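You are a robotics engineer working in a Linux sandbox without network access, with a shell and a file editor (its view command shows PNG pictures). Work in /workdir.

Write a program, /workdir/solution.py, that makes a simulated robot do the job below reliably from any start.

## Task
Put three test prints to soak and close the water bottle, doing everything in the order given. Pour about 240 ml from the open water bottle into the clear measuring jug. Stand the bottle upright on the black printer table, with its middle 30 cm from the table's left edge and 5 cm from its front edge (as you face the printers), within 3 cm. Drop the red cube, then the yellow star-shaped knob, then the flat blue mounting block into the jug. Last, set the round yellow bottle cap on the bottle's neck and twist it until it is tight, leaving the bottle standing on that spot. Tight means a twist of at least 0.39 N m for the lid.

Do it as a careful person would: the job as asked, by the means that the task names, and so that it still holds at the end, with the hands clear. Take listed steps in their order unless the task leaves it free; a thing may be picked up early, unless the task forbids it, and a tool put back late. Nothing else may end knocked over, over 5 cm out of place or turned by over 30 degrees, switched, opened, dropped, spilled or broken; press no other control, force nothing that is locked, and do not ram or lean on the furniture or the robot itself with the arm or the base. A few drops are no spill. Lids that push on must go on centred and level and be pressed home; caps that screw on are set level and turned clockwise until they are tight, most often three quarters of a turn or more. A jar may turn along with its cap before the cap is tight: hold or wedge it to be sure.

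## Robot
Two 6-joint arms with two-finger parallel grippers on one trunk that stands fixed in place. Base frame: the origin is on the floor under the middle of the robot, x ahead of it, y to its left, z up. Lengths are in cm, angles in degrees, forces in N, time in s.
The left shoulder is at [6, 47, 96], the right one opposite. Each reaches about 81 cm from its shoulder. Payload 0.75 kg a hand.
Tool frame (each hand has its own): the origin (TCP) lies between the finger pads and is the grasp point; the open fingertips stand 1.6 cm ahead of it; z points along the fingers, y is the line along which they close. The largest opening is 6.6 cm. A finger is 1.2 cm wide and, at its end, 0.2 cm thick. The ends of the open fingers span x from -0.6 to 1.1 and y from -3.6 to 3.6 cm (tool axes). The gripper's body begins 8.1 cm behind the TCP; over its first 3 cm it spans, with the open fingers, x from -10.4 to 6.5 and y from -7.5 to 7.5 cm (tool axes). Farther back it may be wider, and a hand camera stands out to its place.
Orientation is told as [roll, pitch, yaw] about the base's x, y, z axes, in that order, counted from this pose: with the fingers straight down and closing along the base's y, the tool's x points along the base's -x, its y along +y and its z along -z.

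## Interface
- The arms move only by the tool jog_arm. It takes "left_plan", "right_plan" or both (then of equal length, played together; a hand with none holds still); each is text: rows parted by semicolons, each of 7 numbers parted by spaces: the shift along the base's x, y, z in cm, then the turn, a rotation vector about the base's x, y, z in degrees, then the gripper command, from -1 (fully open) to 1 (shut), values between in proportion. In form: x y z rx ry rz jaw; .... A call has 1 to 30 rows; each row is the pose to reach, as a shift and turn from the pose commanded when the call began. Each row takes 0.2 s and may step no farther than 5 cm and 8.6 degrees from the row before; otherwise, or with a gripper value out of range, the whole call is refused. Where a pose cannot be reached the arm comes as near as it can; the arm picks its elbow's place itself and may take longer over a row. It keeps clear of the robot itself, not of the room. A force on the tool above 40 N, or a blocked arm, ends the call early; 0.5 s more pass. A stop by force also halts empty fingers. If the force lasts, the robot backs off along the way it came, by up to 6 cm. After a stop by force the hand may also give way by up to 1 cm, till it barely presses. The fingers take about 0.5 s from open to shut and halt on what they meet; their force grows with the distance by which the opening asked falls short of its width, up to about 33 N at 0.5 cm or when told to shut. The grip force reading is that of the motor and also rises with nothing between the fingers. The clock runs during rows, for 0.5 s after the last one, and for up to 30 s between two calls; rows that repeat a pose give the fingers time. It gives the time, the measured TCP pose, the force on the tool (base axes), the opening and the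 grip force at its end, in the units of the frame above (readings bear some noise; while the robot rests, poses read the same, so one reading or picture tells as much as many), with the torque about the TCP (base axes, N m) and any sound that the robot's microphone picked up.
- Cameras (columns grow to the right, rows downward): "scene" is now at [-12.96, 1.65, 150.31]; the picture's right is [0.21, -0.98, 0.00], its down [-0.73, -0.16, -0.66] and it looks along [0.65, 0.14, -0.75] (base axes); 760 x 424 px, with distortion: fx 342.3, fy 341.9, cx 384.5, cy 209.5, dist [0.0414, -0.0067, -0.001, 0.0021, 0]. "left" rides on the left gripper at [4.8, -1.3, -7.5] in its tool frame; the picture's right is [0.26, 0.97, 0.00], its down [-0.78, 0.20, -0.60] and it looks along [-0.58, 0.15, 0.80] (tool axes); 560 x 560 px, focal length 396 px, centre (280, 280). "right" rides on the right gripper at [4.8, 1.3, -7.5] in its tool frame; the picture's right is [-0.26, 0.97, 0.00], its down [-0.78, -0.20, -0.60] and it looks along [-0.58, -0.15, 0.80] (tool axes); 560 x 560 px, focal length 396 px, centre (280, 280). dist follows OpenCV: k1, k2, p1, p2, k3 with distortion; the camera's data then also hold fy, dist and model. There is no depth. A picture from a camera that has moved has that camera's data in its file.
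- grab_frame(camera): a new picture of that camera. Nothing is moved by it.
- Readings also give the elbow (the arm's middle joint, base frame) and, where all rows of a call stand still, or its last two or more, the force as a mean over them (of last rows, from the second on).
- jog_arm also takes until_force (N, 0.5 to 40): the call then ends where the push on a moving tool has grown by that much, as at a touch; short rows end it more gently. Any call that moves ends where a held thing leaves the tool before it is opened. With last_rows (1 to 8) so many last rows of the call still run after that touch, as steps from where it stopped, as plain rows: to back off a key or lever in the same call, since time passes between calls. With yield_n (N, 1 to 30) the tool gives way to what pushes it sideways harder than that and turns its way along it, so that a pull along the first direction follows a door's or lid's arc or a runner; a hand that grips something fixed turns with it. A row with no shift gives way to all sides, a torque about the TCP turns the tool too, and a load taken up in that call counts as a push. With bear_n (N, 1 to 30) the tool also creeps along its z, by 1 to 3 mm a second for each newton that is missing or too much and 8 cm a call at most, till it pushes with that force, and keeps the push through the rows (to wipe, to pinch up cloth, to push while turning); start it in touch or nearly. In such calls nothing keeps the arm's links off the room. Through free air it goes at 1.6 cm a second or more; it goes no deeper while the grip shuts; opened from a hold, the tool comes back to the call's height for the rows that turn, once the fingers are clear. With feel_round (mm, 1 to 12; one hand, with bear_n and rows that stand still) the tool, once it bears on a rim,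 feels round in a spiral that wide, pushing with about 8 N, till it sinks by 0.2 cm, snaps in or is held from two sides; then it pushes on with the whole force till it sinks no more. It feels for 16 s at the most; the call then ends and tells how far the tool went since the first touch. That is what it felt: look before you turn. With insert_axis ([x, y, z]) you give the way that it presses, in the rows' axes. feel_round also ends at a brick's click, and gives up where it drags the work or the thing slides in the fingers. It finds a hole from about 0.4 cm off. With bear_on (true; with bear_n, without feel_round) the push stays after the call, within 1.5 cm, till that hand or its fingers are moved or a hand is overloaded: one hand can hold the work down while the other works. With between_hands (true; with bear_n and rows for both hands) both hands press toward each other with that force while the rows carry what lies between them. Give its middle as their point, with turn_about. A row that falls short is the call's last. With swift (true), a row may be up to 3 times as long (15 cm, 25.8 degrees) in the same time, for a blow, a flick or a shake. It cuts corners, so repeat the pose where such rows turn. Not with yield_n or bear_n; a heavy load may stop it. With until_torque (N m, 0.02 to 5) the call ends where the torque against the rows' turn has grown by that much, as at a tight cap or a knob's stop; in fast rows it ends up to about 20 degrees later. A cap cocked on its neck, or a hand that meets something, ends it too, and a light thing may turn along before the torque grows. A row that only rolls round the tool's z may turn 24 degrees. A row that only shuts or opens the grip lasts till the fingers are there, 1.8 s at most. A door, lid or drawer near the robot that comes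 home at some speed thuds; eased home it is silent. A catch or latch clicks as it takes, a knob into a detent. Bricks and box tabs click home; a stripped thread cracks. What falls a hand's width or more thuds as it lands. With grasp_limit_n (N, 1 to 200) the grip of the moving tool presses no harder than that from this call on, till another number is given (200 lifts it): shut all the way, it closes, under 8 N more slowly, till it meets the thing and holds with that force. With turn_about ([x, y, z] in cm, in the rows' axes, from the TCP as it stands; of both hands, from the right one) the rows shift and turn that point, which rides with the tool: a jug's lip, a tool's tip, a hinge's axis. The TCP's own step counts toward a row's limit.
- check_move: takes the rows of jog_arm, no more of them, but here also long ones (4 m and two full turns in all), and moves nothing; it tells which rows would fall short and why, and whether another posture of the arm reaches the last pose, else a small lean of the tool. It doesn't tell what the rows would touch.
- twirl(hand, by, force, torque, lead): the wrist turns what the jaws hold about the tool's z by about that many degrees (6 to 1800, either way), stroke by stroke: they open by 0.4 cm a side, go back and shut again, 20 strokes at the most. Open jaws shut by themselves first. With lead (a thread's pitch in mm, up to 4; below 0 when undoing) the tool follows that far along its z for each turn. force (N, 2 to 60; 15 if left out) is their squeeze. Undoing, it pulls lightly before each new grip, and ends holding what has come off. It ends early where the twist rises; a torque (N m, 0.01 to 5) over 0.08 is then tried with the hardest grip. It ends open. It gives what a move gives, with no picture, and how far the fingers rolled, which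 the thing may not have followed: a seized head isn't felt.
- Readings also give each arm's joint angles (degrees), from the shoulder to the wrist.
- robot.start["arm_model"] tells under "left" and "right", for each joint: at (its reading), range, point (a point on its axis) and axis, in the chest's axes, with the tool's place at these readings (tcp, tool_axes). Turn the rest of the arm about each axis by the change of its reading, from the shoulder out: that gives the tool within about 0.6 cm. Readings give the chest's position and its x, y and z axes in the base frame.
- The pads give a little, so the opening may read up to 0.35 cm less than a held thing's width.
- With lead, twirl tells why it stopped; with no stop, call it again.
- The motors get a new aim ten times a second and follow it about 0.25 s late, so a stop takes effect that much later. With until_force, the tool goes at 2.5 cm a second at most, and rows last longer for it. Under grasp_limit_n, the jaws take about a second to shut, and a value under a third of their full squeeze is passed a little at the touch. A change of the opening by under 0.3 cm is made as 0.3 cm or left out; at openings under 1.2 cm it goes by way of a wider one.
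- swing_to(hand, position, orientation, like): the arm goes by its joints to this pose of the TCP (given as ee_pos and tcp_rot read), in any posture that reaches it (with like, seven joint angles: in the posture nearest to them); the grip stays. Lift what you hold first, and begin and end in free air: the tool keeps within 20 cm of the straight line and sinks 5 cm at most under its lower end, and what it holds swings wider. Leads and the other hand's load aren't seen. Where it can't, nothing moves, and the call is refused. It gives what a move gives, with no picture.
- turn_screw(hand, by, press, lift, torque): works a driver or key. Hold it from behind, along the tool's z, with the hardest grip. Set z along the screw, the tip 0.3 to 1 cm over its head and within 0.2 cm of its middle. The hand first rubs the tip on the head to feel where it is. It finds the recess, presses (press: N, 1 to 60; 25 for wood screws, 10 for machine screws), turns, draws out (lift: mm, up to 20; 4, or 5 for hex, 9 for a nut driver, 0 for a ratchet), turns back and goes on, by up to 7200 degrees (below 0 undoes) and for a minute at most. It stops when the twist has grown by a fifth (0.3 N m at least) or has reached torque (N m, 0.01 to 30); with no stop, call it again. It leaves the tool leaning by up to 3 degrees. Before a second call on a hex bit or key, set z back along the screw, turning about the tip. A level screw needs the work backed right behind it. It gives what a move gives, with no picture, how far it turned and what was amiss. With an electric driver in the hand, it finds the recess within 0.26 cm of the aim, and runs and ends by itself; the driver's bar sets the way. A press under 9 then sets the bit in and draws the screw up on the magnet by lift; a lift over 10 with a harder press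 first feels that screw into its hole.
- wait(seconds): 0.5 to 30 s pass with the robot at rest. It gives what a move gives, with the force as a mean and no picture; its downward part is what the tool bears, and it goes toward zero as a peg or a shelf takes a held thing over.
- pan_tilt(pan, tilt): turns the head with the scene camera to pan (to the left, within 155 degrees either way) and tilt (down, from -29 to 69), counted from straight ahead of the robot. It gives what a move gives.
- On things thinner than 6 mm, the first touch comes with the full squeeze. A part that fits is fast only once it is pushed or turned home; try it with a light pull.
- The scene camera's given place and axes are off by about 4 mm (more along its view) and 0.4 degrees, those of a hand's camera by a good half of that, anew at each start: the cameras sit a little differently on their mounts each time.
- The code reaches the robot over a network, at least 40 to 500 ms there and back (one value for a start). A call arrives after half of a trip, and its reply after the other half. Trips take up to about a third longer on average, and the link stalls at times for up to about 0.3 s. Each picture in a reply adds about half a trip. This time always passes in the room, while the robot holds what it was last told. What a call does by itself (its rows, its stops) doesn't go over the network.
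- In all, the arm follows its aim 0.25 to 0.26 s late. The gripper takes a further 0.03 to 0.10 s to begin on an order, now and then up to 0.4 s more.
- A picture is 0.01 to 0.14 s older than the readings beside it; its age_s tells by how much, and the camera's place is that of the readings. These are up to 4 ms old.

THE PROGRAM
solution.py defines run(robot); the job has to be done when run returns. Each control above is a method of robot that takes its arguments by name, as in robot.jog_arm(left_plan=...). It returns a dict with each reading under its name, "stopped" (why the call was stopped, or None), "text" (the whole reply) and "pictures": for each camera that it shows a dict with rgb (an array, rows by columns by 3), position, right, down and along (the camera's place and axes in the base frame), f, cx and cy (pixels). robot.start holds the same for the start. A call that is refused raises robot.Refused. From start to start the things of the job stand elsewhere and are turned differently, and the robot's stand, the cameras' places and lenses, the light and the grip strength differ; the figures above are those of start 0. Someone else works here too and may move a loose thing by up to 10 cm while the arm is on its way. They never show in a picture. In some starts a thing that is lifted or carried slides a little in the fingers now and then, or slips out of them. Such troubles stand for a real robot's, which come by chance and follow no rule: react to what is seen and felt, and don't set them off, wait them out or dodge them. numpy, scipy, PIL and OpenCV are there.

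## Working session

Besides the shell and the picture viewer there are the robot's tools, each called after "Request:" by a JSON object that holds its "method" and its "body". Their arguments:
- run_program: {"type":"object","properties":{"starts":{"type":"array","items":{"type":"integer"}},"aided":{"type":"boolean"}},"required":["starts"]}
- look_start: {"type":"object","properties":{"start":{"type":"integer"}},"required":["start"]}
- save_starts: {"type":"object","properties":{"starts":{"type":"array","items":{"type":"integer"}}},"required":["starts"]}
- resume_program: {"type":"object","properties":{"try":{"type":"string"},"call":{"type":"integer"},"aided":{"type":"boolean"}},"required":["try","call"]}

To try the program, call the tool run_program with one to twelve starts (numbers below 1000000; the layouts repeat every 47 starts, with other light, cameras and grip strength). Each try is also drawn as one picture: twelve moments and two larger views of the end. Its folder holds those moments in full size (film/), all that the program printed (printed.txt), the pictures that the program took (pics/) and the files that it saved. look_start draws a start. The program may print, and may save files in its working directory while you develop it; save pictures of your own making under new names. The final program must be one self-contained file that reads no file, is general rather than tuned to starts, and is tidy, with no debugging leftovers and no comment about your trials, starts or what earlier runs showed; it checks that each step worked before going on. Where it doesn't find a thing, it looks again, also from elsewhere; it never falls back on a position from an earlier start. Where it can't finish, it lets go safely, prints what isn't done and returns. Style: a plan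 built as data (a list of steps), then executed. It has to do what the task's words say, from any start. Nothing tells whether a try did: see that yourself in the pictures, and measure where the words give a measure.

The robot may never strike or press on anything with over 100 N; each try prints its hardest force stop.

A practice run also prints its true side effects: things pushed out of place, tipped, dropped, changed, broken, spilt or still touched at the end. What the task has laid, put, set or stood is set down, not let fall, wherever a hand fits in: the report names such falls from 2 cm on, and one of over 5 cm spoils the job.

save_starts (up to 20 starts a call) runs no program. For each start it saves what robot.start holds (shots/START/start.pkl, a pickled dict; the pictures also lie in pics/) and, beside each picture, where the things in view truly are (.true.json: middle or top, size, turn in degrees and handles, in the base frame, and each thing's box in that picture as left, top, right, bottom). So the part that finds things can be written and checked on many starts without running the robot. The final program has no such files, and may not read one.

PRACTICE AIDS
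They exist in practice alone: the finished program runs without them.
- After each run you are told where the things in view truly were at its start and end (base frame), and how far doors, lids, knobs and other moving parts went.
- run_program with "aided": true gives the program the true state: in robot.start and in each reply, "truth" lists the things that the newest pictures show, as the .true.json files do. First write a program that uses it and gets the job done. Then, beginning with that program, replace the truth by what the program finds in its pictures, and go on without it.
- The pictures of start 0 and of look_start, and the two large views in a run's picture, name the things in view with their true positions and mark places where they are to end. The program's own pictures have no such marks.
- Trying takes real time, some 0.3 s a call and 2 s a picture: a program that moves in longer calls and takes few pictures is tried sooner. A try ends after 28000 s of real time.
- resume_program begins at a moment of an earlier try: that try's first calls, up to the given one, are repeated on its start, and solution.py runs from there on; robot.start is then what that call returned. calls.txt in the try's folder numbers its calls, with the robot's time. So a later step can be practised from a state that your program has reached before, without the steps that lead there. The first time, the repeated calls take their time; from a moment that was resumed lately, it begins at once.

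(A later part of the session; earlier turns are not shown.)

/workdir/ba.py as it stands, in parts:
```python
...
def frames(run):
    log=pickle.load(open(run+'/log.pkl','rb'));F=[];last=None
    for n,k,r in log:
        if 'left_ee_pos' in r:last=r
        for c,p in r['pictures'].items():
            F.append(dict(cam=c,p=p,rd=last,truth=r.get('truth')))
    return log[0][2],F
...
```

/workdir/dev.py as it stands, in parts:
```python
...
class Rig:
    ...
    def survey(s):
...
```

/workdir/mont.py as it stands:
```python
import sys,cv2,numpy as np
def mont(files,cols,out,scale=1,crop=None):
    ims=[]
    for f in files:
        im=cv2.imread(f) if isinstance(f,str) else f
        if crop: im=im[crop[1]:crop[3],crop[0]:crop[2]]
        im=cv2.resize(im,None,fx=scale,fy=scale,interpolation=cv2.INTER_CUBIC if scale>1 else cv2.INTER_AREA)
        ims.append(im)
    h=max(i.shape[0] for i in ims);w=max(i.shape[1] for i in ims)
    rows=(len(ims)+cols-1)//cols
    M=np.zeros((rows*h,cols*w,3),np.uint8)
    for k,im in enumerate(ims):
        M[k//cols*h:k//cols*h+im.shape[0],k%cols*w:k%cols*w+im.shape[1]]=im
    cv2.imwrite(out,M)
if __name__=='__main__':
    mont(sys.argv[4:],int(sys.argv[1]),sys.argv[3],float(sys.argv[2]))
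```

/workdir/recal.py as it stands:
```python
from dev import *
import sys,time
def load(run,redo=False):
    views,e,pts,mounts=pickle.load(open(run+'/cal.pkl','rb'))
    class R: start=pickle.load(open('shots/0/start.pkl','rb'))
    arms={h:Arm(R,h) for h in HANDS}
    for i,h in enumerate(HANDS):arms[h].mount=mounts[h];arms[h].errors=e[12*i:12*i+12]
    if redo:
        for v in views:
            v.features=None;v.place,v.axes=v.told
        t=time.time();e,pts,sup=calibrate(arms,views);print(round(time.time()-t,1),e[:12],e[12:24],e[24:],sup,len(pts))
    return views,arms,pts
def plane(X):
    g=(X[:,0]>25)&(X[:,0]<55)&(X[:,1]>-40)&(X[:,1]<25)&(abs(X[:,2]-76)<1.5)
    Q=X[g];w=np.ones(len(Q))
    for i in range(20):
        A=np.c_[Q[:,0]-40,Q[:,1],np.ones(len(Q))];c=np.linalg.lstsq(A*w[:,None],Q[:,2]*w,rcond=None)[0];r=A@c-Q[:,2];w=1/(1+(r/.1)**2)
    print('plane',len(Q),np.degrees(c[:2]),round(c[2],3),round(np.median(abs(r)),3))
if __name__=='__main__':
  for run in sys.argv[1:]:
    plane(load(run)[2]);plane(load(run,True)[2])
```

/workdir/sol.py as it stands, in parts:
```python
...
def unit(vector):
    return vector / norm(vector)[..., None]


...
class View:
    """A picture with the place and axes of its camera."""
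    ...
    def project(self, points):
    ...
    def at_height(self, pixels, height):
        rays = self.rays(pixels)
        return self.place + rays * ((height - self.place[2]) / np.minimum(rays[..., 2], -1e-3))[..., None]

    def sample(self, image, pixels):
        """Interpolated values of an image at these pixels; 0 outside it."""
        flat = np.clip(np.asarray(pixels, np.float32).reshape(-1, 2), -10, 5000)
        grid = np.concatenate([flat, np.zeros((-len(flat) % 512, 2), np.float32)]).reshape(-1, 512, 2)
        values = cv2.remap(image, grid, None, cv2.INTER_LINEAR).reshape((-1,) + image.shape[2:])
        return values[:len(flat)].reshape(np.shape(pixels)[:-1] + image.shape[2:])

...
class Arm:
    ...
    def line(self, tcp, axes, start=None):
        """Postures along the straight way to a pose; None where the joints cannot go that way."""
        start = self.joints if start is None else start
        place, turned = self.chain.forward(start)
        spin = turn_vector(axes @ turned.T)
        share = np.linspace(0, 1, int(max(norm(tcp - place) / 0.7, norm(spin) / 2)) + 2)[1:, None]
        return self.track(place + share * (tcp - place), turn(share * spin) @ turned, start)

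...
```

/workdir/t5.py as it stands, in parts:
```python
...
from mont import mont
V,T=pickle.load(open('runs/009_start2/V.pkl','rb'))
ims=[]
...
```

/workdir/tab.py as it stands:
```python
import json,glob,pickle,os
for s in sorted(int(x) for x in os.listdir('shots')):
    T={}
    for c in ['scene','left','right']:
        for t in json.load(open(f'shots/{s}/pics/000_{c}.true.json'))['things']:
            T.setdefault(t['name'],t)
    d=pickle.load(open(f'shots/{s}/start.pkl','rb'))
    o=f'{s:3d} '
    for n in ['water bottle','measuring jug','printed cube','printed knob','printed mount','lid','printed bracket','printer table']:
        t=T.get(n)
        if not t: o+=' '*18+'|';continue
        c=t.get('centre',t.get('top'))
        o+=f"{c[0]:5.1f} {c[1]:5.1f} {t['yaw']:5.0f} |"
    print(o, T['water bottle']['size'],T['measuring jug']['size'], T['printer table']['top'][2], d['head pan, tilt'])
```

View /workdir/start0/pics/000_scene.png

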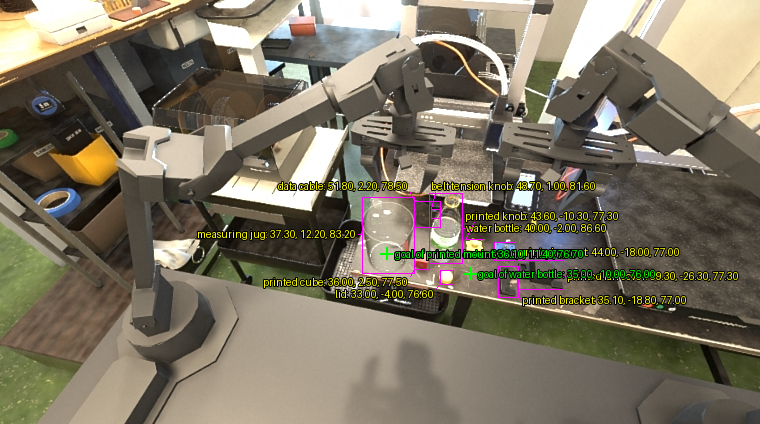

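```bash
cd /workdir && python3 tab.py | cut -c1-150 | head -50; ls runs; ls runs/010_start4 runs/010_start4/pics; cat shots/0/pics/000_scene.true.json | head -c 3000
```

```text
  0  40.0  -2.0   -90 | 37.3  12.2    34 | 36.0   2.5   -90 | 43.6 -10.3   -49 | 44.0 -18.0   -90 | 33.0  -4.0   -90 | 35.1 -18.8     2 | 40.0   3.0  
  1  42.6  -1.2    82 | 37.9  13.1  -151 | 33.5   1.5   159 | 42.8 -10.5    17 | 44.0 -18.0   -90 | 33.0  -4.0   -90 | 35.1 -18.8     2 | 40.0   3.0  
  2  43.4  -3.1   163 | 37.0  14.5    -7 | 32.6   3.4    98 | 44.0 -11.0   -90 | 44.0 -18.0   -90 | 33.0  -4.0   -90 | 35.1 -18.8     2 | 40.0   3.0  
  3  44.3  -6.3   -82 | 37.4   9.1    19 | 33.7  -3.5   -49 | 43.4 -14.9   157 | 44.0 -23.0   -90 | 33.0  -9.0   -90 | 35.1 -23.8     2 | 40.0  -2.0  
  4  39.1   1.2     7 | 32.6  20.4   170 | 33.0  10.4  -123 | 39.0  -6.0   -90 | 39.0 -13.0   -90 | 28.0   1.0   -90 | 30.1 -13.8     2 | 35.0   8.0  
  5  40.0  -2.0   -90 | 37.2  12.3   -34 | 32.4   2.1  -149 | 44.0 -11.0   -90 | 44.0 -18.0   -90 | 33.0  -4.0   -90 | 35.1 -18.8     2 | 40.0   3.0  
  6  43.5  -8.6  -179 | 37.3   9.5   -14 | 32.0  -3.0  -149 | 43.4 -16.5   170 | 44.0 -23.0   -90 | 33.0  -9.0   -90 | 35.1 -23.8     2 | 40.0  -2.0  
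  7  40.0  -7.0   -90 | 37.3  10.0    15 | 34.0  -3.1     2 | 44.0 -16.0   -90 | 44.0 -23.0   -90 | 33.0  -9.0   -90 | 35.1 -23.8     2 | 40.0  -2.0  
  8  42.7  -2.2   125 | 37.5  13.1  -138 | 33.5   2.4   -64 | 43.1 -10.4  -178 | 44.0 -16.7    98 | 33.0  -4.0   -90 | 35.1 -18.8     2 | 40.0   3.0  
  9  36.9   5.1   150 | 32.2  18.1    48 | 26.8   8.0  -135 | 39.7  -5.1  -113 | 39.0 -13.0   -90 | 28.0   1.0   -90 | 30.1 -13.8     2 | 35.0   8.0  
 10  37.8  -6.6   176 | 32.0   8.4   -31 | 31.0  -2.5   -90 | 38.4 -15.4    72 | 39.0 -23.0   -90 | 28.0  -9.0   -90 | 30.1 -23.8     2 | 35.0  -2.0  
 11  35.0   3.0   -90 | 33.4  19.6   165 | 31.0   7.5   -90 | 37.8  -5.4   -52 | 39.0 -13.0   -90 | 28.0   1.0   -90 | 30.1 -13.8     2 | 35.0   8.0  
 12  41.2   5.5   130 | 36.9  19.1   146 | 32.0   7.3    75 | 44.0  -6.0   -90 | 44.0 -13.0   -90 | 33.0   1.0   -90 | 35.1 -13.8     2 | 40.0   8.0  
 13  49.6   1.3   -87 | 41.2  12.5     4 | 41.0   2.5   -90 | 49.8 -10.0    28 | 49.0 -18.0   -90 | 38.0  -4.0   -90 | 40.1 -18.8     2 | 45.0   3.0  
 14  42.3   0.2    51 | 37.6  12.9   138 | 33.9   2.3  -173 | 45.8 -10.7    80 | 44.0 -18.0   -90 | 33.0  -4.0   -90 | 35.1 -18.8     2 | 40.0   3.0  
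 15  44.2  -1.3   -12 | 35.9  13.8  -175 | 33.2   2.3    10 | 44.0 -11.0   -90 | 44.0 -18.0   -90 | 33.0  -4.0   -90 | 35.1 -18.8     2 | 40.0   3.0  
 16  40.0  -2.0   -90 | 36.4  13.4  -158 | 32.8   2.1  -176 | 42.5  -9.2    91 | 43.0 -16.0    81 | 33.0  -4.0   -90 | 35.1 -18.8     2 | 40.0   3.0  
 17  48.9   8.4   165 | 42.4  19.2    12 | 37.8   9.6   -29 | 49.0  -6.0   -90 | 49.0 -13.0   -90 | 38.0   1.0   -90 | 40.1 -13.8     2 | 45.0   8.0  
 18  43.6   7.0   -74 | 37.1  17.1    55 | 32.5   7.6    53 | 44.9  -6.0   -26 | 44.0 -13.0   -90 | 33.0   1.0   -90 | 35.1 -13.8     2 | 40.0   8.0  
 19  43.2  -0.6   -93 | 37.2  13.2   154 | 32.2   2.7     3 | 44.0 -11.0   -90 | 44.0 -18.0   -90 | 33.0  -4.0   -90 | 35.1 -18.8     2 | 40.0   3.0  
 20  45.0   3.0   -90 | 41.5  19.3    15 | 41.0   7.5   -90 | 48.0  -4.7    56 | 49.0 -13.0   -90 | 38.0   1.0   -90 | 40.1 -13.8     2 | 45.0   8.0  
 21  43.0   3.3    72 | 39.3  21.1     3 | 39.4  11.1   -18 | 44.5  -5.0   -22 | 44.0 -13.0   -90 | 33.0   1.0   -90 | 35.1 -13.8     2 | 40.0   8.0  
 22  44.1   7.3  -175 | 34.0  18.9    91 | 32.0   7.6  -146 | 43.8  -4.5   164 | 44.0 -13.0   -90 | 33.0   1.0   -90 | 35.1 -13.8     2 | 40.0   8.0  
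 23  41.2  -0.7    29 | 39.7  14.6    93 | 32.5   1.7  -101 | 45.2 -10.2   -94 | 44.0 -18.0   -90 | 33.0  -4.0   -90 | 35.1 -18.8     2 | 40.0   3.0  
 24  40.0  -7.0   -90 | 36.6   7.4    13 | 36.0  -2.5   -90 | 43.3 -16.2  -102 | 44.0 -23.0   -90 | 33.0  -9.0   -90 | 35.1 -23.8     2 | 40.0  -2.0  
 25  38.6   6.4   -97 | 32.6  19.9   166 | 28.2   8.7   -67 | 38.3  -3.1   144 | 39.0 -13.0   -90 | 28.0   1.0   -90 | 30.1 -13.8     2 | 35.0   8.0  
 26  48.4  -2.4    93 | 41.7  12.5    57 | 38.1   1.8   101 | 49.0 -11.0   -90 | 49.0 -18.0   -90 | 38.0  -4.0   -90 | 40.1 -18.8     2 | 45.0   3.0  
 27  38.2   4.3    49 | 32.1  20.3  -170 | 28.1   6.0  -144 | 39.8  -4.5  -101 | 39.0 -13.0   -90 | 28.0   1.0   -90 | 30.1 -13.8     2 | 35.0   8.0  
 28  38.8  -1.4    99 | 33.4  14.0   171 | 27.3   1.5  -157 | 40.1 -10.1   172 | 39.0 -18.0   -90 | 28.0  -4.0   -90 | 30.1 -18.8     2 | 35.0   3.0  
 29  40.6  -3.6    92 | 38.7  14.2    92 | 32.4   3.8   -42 | 44.8 -11.2   165 | 44.0 -18.0   -90 | 33.0  -4.0   -90 | 35.1 -18.8     2 | 40.0   3.0  
 30  38.9  -2.5    95 | 33.3  13.2   130 | 29.0   2.1   136 | 40.2 -11.1   -60 | 39.0 -18.0   -90 | 28.0  -4.0   -90 | 30.1 -18.8     2 | 35.0   3.0  
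 31  38.9  -7.0    90 | 32.2   8.7   148 | 29.0  -4.1   105 | 36.5 -15.3    91 | 39.0 -23.0   -90 | 28.0  -9.0   -90 | 30.1 -23.8     2 | 35.0  -2.0  
 32  38.3  -3.3   108 | 32.8   7.6   165 | 29.7  -0.1  -103 | 40.6 -16.0     0 | 39.0 -23.0   -90 | 28.0  -9.0   -90 | 30.1 -23.8     2 | 35.0  -2.0  
 33  43.5  -2.3   158 | 36.0  10.9  -108 | 43.7   5.6    -2 | 44.0 -11.0   -90 | 44.0 -18.0   -90 | 33.0  -4.0   -90 | 35.1 -18.8     2 | 40.0   3.0  
 34  43.5  -0.4   -72 | 36.8  11.3    43 | 32.1   3.2  -143 | 45.6 -10.6   -93 | 44.0 -18.0   -90 | 33.0  -4.0   -90 | 35.1 -18.8     2 | 40.0   3.0  
 35  43.4  -1.9  -129 | 40.5  14.2    86 | 32.0   3.2   -76 | 44.0 -11.0   -90 | 44.0 -18.0   -90 | 33.0  -4.0   -90 | 35.1 -18.8     2 | 40.0   3.0  
 36  38.0   5.1   177 | 32.3  17.5    33 | 31.4   5.8    98 | 40.1  -5.2   -11 | 39.0 -13.0   -90 | 28.0   1.0   -90 | 30.1 -13.8     2 | 35.0   8.0  
 37  44.0  -2.8    -2 | 35.8  13.4    93 | 36.3   3.8   -80 | 44.0 -11.0   -90 | 44.0 -18.0   -90 | 33.0  -4.0   -90 | 35.1 -18.8     2 | 40.0   3.0  
 38  43.2   5.5  -129 | 36.3  18.4   -15 | 33.1   8.0  -109 | 44.0  -6.0   -90 | 44.0 -13.0   -90 | 33.0   1.0   -90 | 35.1 -13.8     2 | 40.0   8.0  
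 39  40.0  -2.0   -90 | 38.7  14.4   -90 | 32.8   2.4   110 | 42.1  -9.9   103 | 44.0 -18.0   -90 | 33.0  -4.0   -90 | 35.1 -18.8     2 | 40.0   3.0  
 40  45.8   4.7  -146 | 39.1  18.3    88 | 37.2   6.4    48 | 47.9  -5.3    97 | 49.3 -12.4   169 | 38.0   1.0   -90 | 40.1 -13.8     2 | 45.0   8.0  
 41  42.9  -3.1   179 | 34.6   9.3   -95 | 35.1  -1.6   -16 | 44.0 -16.0   -90 | 44.0 -23.0   -90 | 33.0  -9.0   -90 | 35.1 -23.8     2 | 40.0  -2.0  
 42  35.0   3.0   -90 | 31.7  18.0    53 | 27.9   6.7   -18 | 37.1  -5.4    68 | 39.0 -13.0   -90 | 28.0   1.0   -90 | 30.1 -13.8     2 | 35.0   8.0  
 43  40.0   3.0   -90 | 36.1  18.6   110 | 33.3   5.8   -92 | 43.2  -4.6    37 | 43.5 -11.8   178 | 33.0   1.0   -90 | 35.1 -13.8     2 | 40.0   8.0  
 44  44.0   1.5     5 | 34.8  12.1    99 | 34.7   2.1   120 | 45.3 -10.8  -100 | 44.0 -18.0   -90 | 33.0  -4.0   -90 | 35.1 -18.8     2 | 40.0   3.0  
 45  40.0  -7.0   -90 | 36.4   9.0    21 | 35.3  -0.6  -108 | 42.6 -14.1    92 | 44.0 -23.0   -90 | 33.0  -9.0   -90 | 35.1 -23.8     2 | 40.0  -2.0  
 46  40.0  -7.0   -90 | 37.6   8.6   -33 | 36.0  -2.5   -90 | 45.2 -14.7   -42 | 44.0 -23.0   -90 | 33.0  -9.0   -90 | 35.1 -23.8     2 | 40.0  -2.0  
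 47  40.0  -2.0   -90 | 37.3  12.2    34 | 36.0   2.5   -90 | 43.6 -10.3   -49 | 44.0 -18.0   -90 | 33.0  -4.0   -90 | 35.1 -18.8     2 | 40.0   3.0  
 48  42.6  -1.2    82 | 37.9  13.1  -151 | 33.5   1.5   159 | 42.8 -10.5    17 | 44.0 -18.0   -90 | 33.0  -4.0   -90 | 35.1 -18.8     2 | 40.0   3.0  
 49  43.4  -3.1   163 | 37.0  14.5    -7 | 32.6   3.4    98 | 44.0 -11.0   -90 | 44.0 -18.0   -90 | 33.0  -4.0   -90 | 35.1 -18.8     2 | 40.0   3.0  
002_start1
005_start0
006_start0
006_start1
007_start2
008_start2
009_start13
009_start2
009_start4
010_start13
010_start4
runs/010_start4:
V.pkl
cal.pkl
calls.txt
film
film.png
log.pkl
o.txt
pics
printed.txt
solution.py

runs/010_start4/pics:
000_left.json
000_left.png
000_right.json
000_right.png
000_scene.json
000_scene.png
005_scene.json
005_scene.png
009_left.json
009_left.png
012_left.json
012_left.png
016_left.json
016_left.png
020_left.json
020_left.png
023_left.json
023_left.png
027_left.json
027_left.png
031_left.json
031_left.png
034_left.json
034_left.png
040_right.json
040_right.png
045_right.json
045_right.png
049_right.json
049_right.png
053_right.json
053_right.png
057_right.json
057_right.png
061_right.json
061_right.png
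064_right.json
064_right.png
068_right.json
068_right.png
113_right.json
113_right.png
116_right.json
116_right.png
122_right.json
122_right.png
126_right.json
126_right.png
129_right.json
129_right.png
135_left.json
135_left.png
141_left.json
141_left.png
{"time_s": 0.0, "things": [{"name": "water bottle", "centre": [40.0, -2.0, 86.6], "size": [6.4, 6.4, 21.3], "yaw": -90.0, "tilt": 0, "foot_top_z": [76.0, 97.3], "box": [429, 193, 462, 263]}, {"name": "measuring jug", "centre": [37.3, 12.2, 83.2], "size": [17.3, 12.0, 14.5], "yaw": 34.0, "tilt": 0, "foot_top_z": [76.0, 90.5], "handles": [[43.9, 16.7, 84.0]], "box": [362, 197, 414, 273]}, {"name": "printer table", "top": [40.0, 3.0, 76.0], "size": [28.0, 16.0], "yaw": -90.0}, {"name": "printed cube", "centre": [36.0, 2.5, 77.5], "size": [3.0, 3.0, 3.0], "yaw": -90.0, "tilt": 0, "foot_top_z": [76.0, 79.0], "box": [414, 251, 429, 269]}, {"name": "printed knob", "centre": [43.6, -10.3, 77.3], "size": [4.8, 4.3, 2.6], "yaw": -49.0, "tilt": 0, "foot_top_z": [76.0, 78.6], "box": [465, 239, 483, 256]}, {"name": "printed mount", "centre": [44.0, -18.0, 77.0], "size": [5.0, 4.0, 2.0], "yaw": -90.0, "tilt": 0, "foot_top_z": [76.0, 78.0], "box": [494, 242, 515, 260]}, {"name": "lid", "centre": [33.0, -4.0, 76.6], "size": [3.2, 3.2, 1.3], "yaw": -90.0, "tilt": 0, "foot_top_z": [76.0, 77.3], "box": [440, 270, 453, 284]}, {"name": "belt tension knob", "centre": [48.7, 1.0, 81.6], "handles": [[48.5, 1.0, 81.6]], "moves": "turns", "axis": [1.0, 0.0, 0.0], "pivot": [49.6, 1.0, 81.6], "now": 150.0, "shut_open": [0.0, 180.0], "box": [431, 209, 440, 218]}, {"name": "printed bracket", "centre": [35.1, -18.8, 77.0], "size": [7.2, 4.5, 2.0], "yaw": 2.0, "tilt": 0, "foot_top_z": [76.0, 78.0], "box": [498, 266, 518, 297]}, {"name": "data cable",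 "centre": [51.8, 2.2, 78.5], "corners": [[58.6, -3.3, 79.2], [51.6, 7.0, 81.3], [48.5, 4.2, 76.4], [58.6, -3.3, 79.2]], "top_z": 81.9, "box": [414, 201, 440, 227]}, {"name": "blue mount brass insert", "centre": [44.0, -18.0, 78.3], "moves": "slides", "axis": [0.0, 0.0, -1.0], "now": -0.0, "shut_open": [0.0, 0.6]}, {"name": "printed fan cover", "centre": [39.3, -26.3, 77.3], "size": [9.6, 7.4, 2.7], "yaw": -85.0, "tilt": 0, "foot_top_z": [76.0, 78.7], "box": [517, 260, 563, 289]}, {"name": "filament scrap", "centre": [52.8, -2.0, 76.3], "size": [1.8, 0.8, 0.6], "yaw": -20.0, "tilt": 0, "foot_top_z": [76.0, 76.6]}, {"name": "filament scrap", "centre": [47.7, -19.1, 76.2], "size": [1.2, 0.6, 0.5], "yaw": -70.0, "tilt": 0, "foot_top_z": [76.0, 76.5]}]}
```

```bash
cd /workdir && python3 mont.py 4 0.75 v/s4.png runs/010_start4/pics/{009,012,016,020,023,027,031,034}_left.png runs/010_start4/pics/{040,045,049,053,057,061,064,068}_right.png; python3 mont.py 4 0.8 v/s4b.png runs/010_start4/pics/{113,116,122,126,129}_right.png runs/010_start4/pics/{135,141}_left.png
```

```text
(no output)
```

View /workdir/v/s4.png

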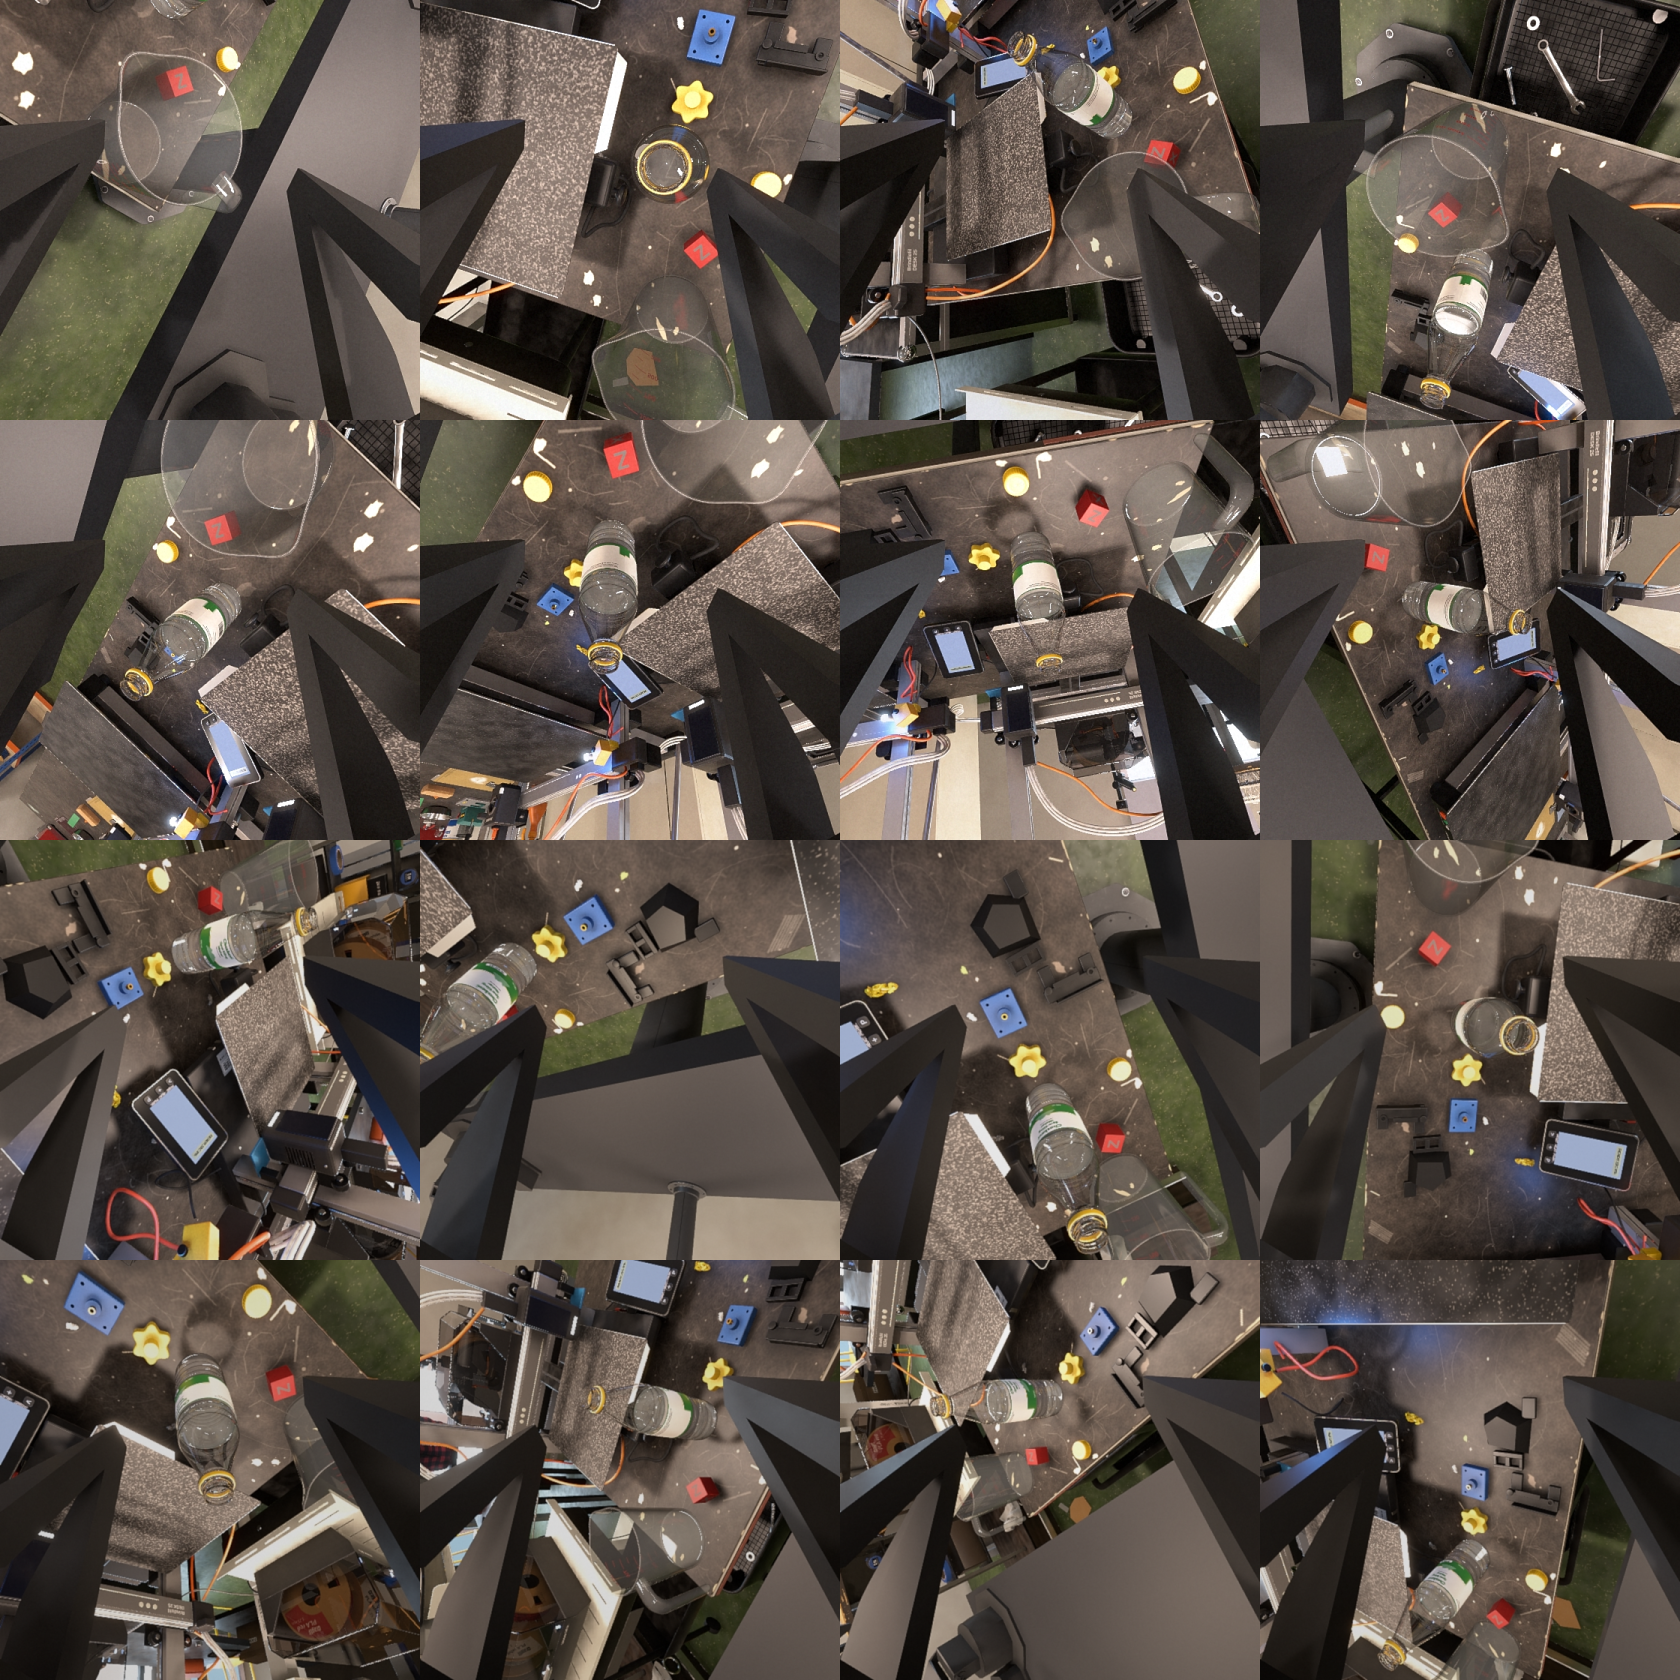

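View /workdir/v/s4b.png

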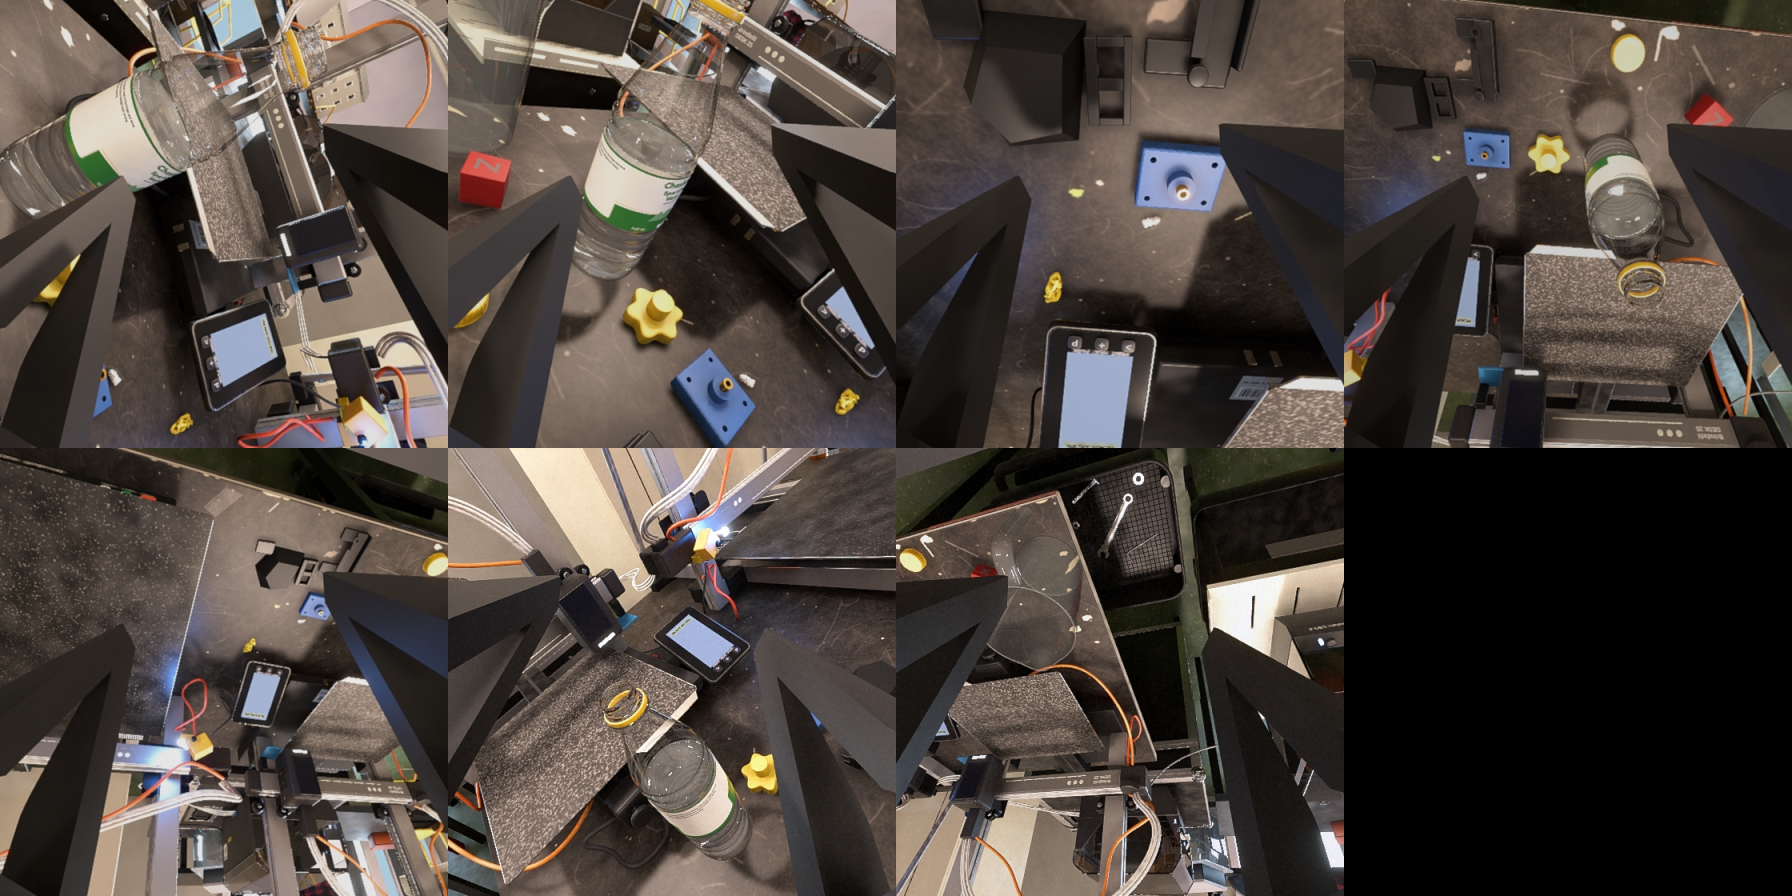

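```bash
cd /workdir && cat > t7.py <<'E'
from recal import *
from mont import mont
import json
def side(v,foot,w=5,h=23,s=30):
    d=unit((foot-v.place)*[1,1,0]);r=np.cross(d,UP)
    u,z=np.meshgrid(np.arange(-w,w,1/s),np.arange(h,-1,-1/s))
    im=v.sample(v.rgb,v.project(foot+u[...,None]*r+z[...,None]*UP))[...,::-1].copy()
    for k in range(0,h):
        y=int((h-k)*s);cv2.line(im,(0,y),(8,y),(0,255,255),1);cv2.putText(im,str(k),(10,y+4),0,.35,(0,255,255))
    for k in range(-w,w+1):cv2.line(im,(int((k+w)*s),0),(int((k+w)*s),8),(0,255,255),1)
    return im
if __name__=='__main__':
  ims=[]
  for run in('runs/010_start4','runs/010_start13','runs/009_start2'):
    views,arms,pts=load(run);V,T=pickle.load(open(run+'/V.pkl','rb'))
    st=pickle.load(open(run+'/log.pkl','rb'))[0][2];tr={t['name']:t for t in st['truth']}
    b=np.array(tr['water bottle']['centre']);b[2]=np.median(pts[:,2]);print(b,len(V),len(T))
    for v in T[:2]:ims.append(side(v,b))
  mont(ims,6,'v/b.png')
E
python3 t7.py
```

```text
[39.1   1.2  85.48] 0 7
[49.6   1.3  75.83] 0 7
[43.4  -3.1  85.61] 14 7
```

View /workdir/v/b.png

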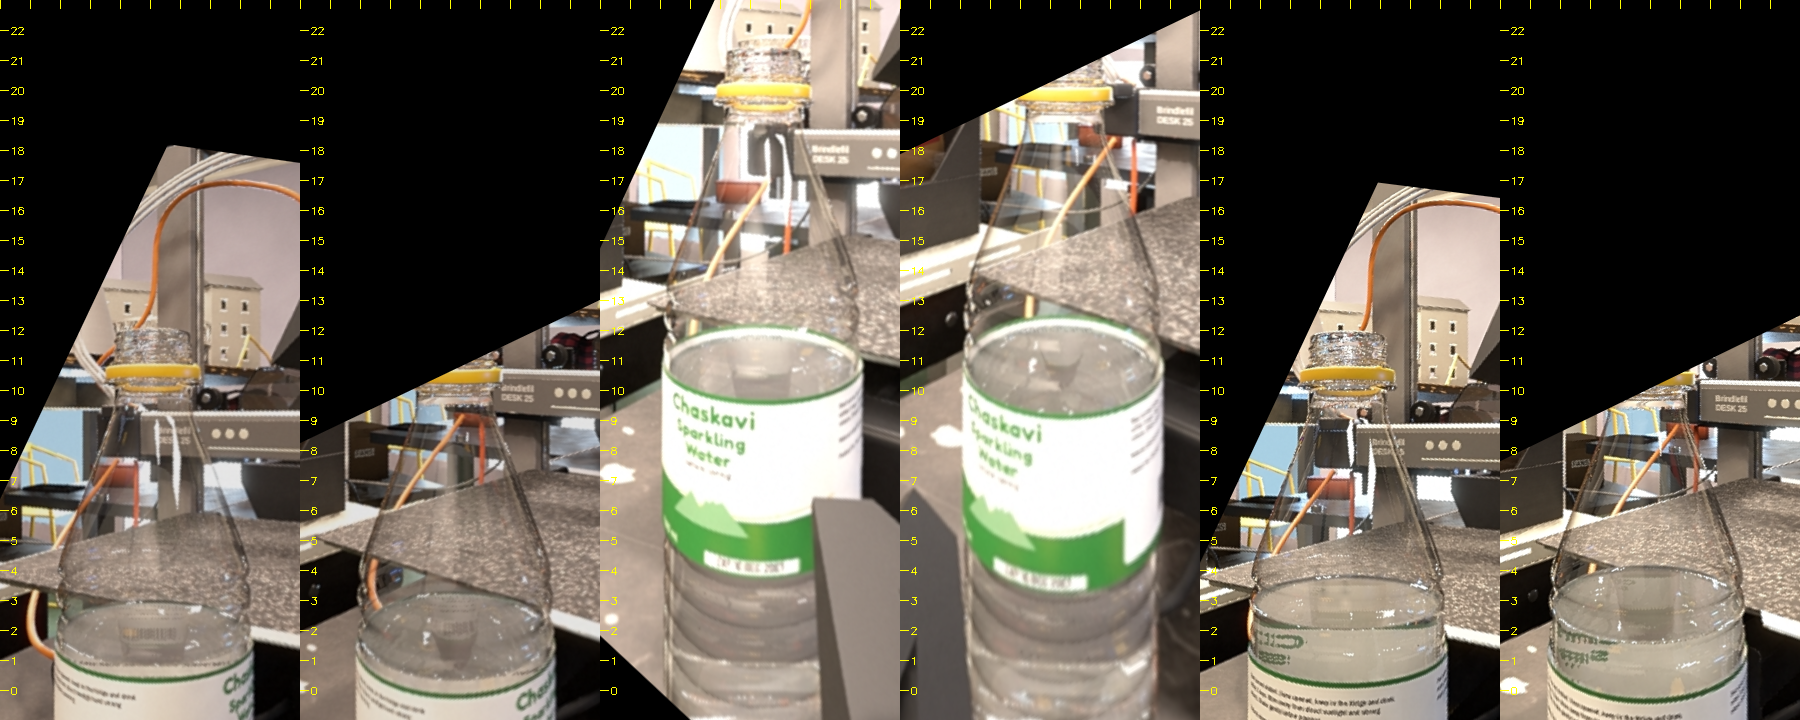

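```bash
cd /workdir && cat > t8.py <<'E'
from recal import *
from mont import mont
run='runs/010_start4'
views,arms,pts=load(run)
def line(im,v,a,b,c):
    p=v.project(np.linspace(a,b,60));ok=(np.linspace(a,b,60)-v.place)@v.axes[:,2]>2
    for q in p[ok]:
        if abs(q).max()<2000:cv2.circle(im,tuple(int(x) for x in np.round(q)),1,c,-1)
ims=[]
v=views[0]
for z in(80,83.3,86,88):print(z,v.at_height(np.array([[380,318.],[600,330]]),z))
for i in(0,1,4,5,10,11,12,14):
    v=views[i];im=v.rgb[...,::-1].copy()
    line(im,v,(17.5,-60,83.3),(17.5,60,83.3),(0,255,255));line(im,v,(15,-60,83.3),(15,60,83.3),(0,0,255));line(im,v,(20,-60,83.3),(20,60,83.3),(255,0,0))
    ims.append(im)
mont(ims,3,'v/p.png',.8)
E
python3 t8.py
```

```text
80 [[ 14.38   0.54  80.  ]
 [ 11.89 -46.34  80.  ]]
83.3 [[ 13.08   0.5   83.3 ]
 [ 10.7  -44.19  83.3 ]]
86 [[ 12.01   0.46  86.  ]
 [  9.73 -42.43  86.  ]]
88 [[ 11.23   0.43  88.  ]
 [  9.01 -41.13  88.  ]]
```

View /workdir/v/p.png

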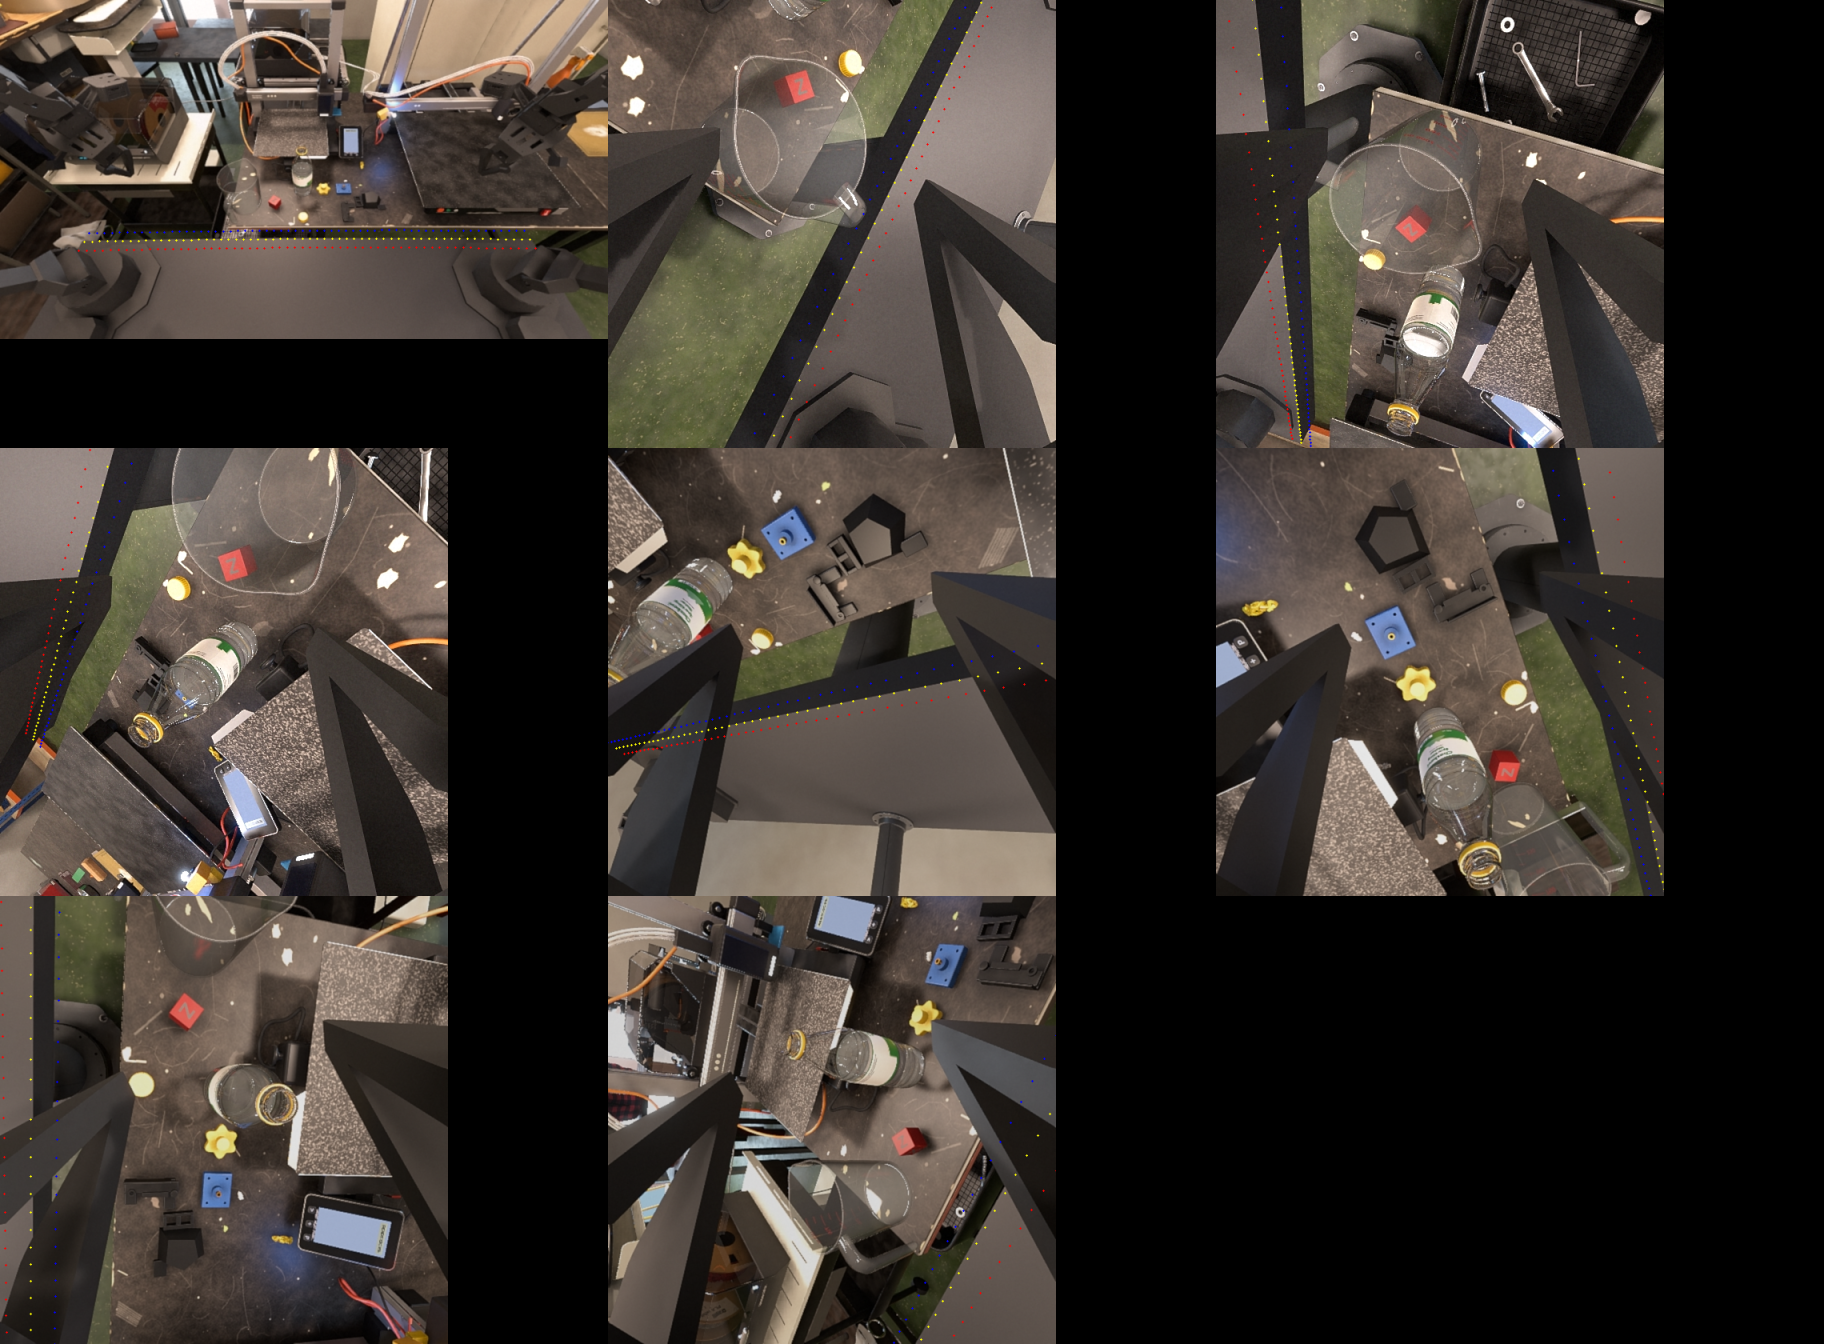

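```bash
cd /workdir && df -h . | tail -1; du -sh runs; cat > solution.py <<'E'
import sys,os
sys.path.insert(0,'/workdir')
from dev import *
def run(robot):
    G=Rig(robot);G.survey();R=G.R
    end=R.grab_frame(camera='scene')
    pickle.dump(([r.get('truth') for n,k,r in R.log if n in('start','grab_frame')],View('scene',end['pictures']['scene'])),open('truth.pkl','wb'))
E
python3 -c "
import pickle
s=pickle.load(open('shots/0/start.pkl','rb'));print(s['arm_model']['right']['range'],s['arm_model']['left']['range'])"
```

```text
/dev/vda        252G  2.3G   79G   3% /
652M	runs
[[-175.0, 175.0], [-104.0, 70.0], [0.0, 0.0], [2.0, 178.0], [-175.0, 175.0], [-105.0, 126.0], [-175.0, 175.0]] [[-175.0, 175.0], [-104.0, 70.0], [0.0, 0.0], [2.0, 178.0], [-175.0, 175.0], [-105.0, 126.0], [-175.0, 175.0]]
```

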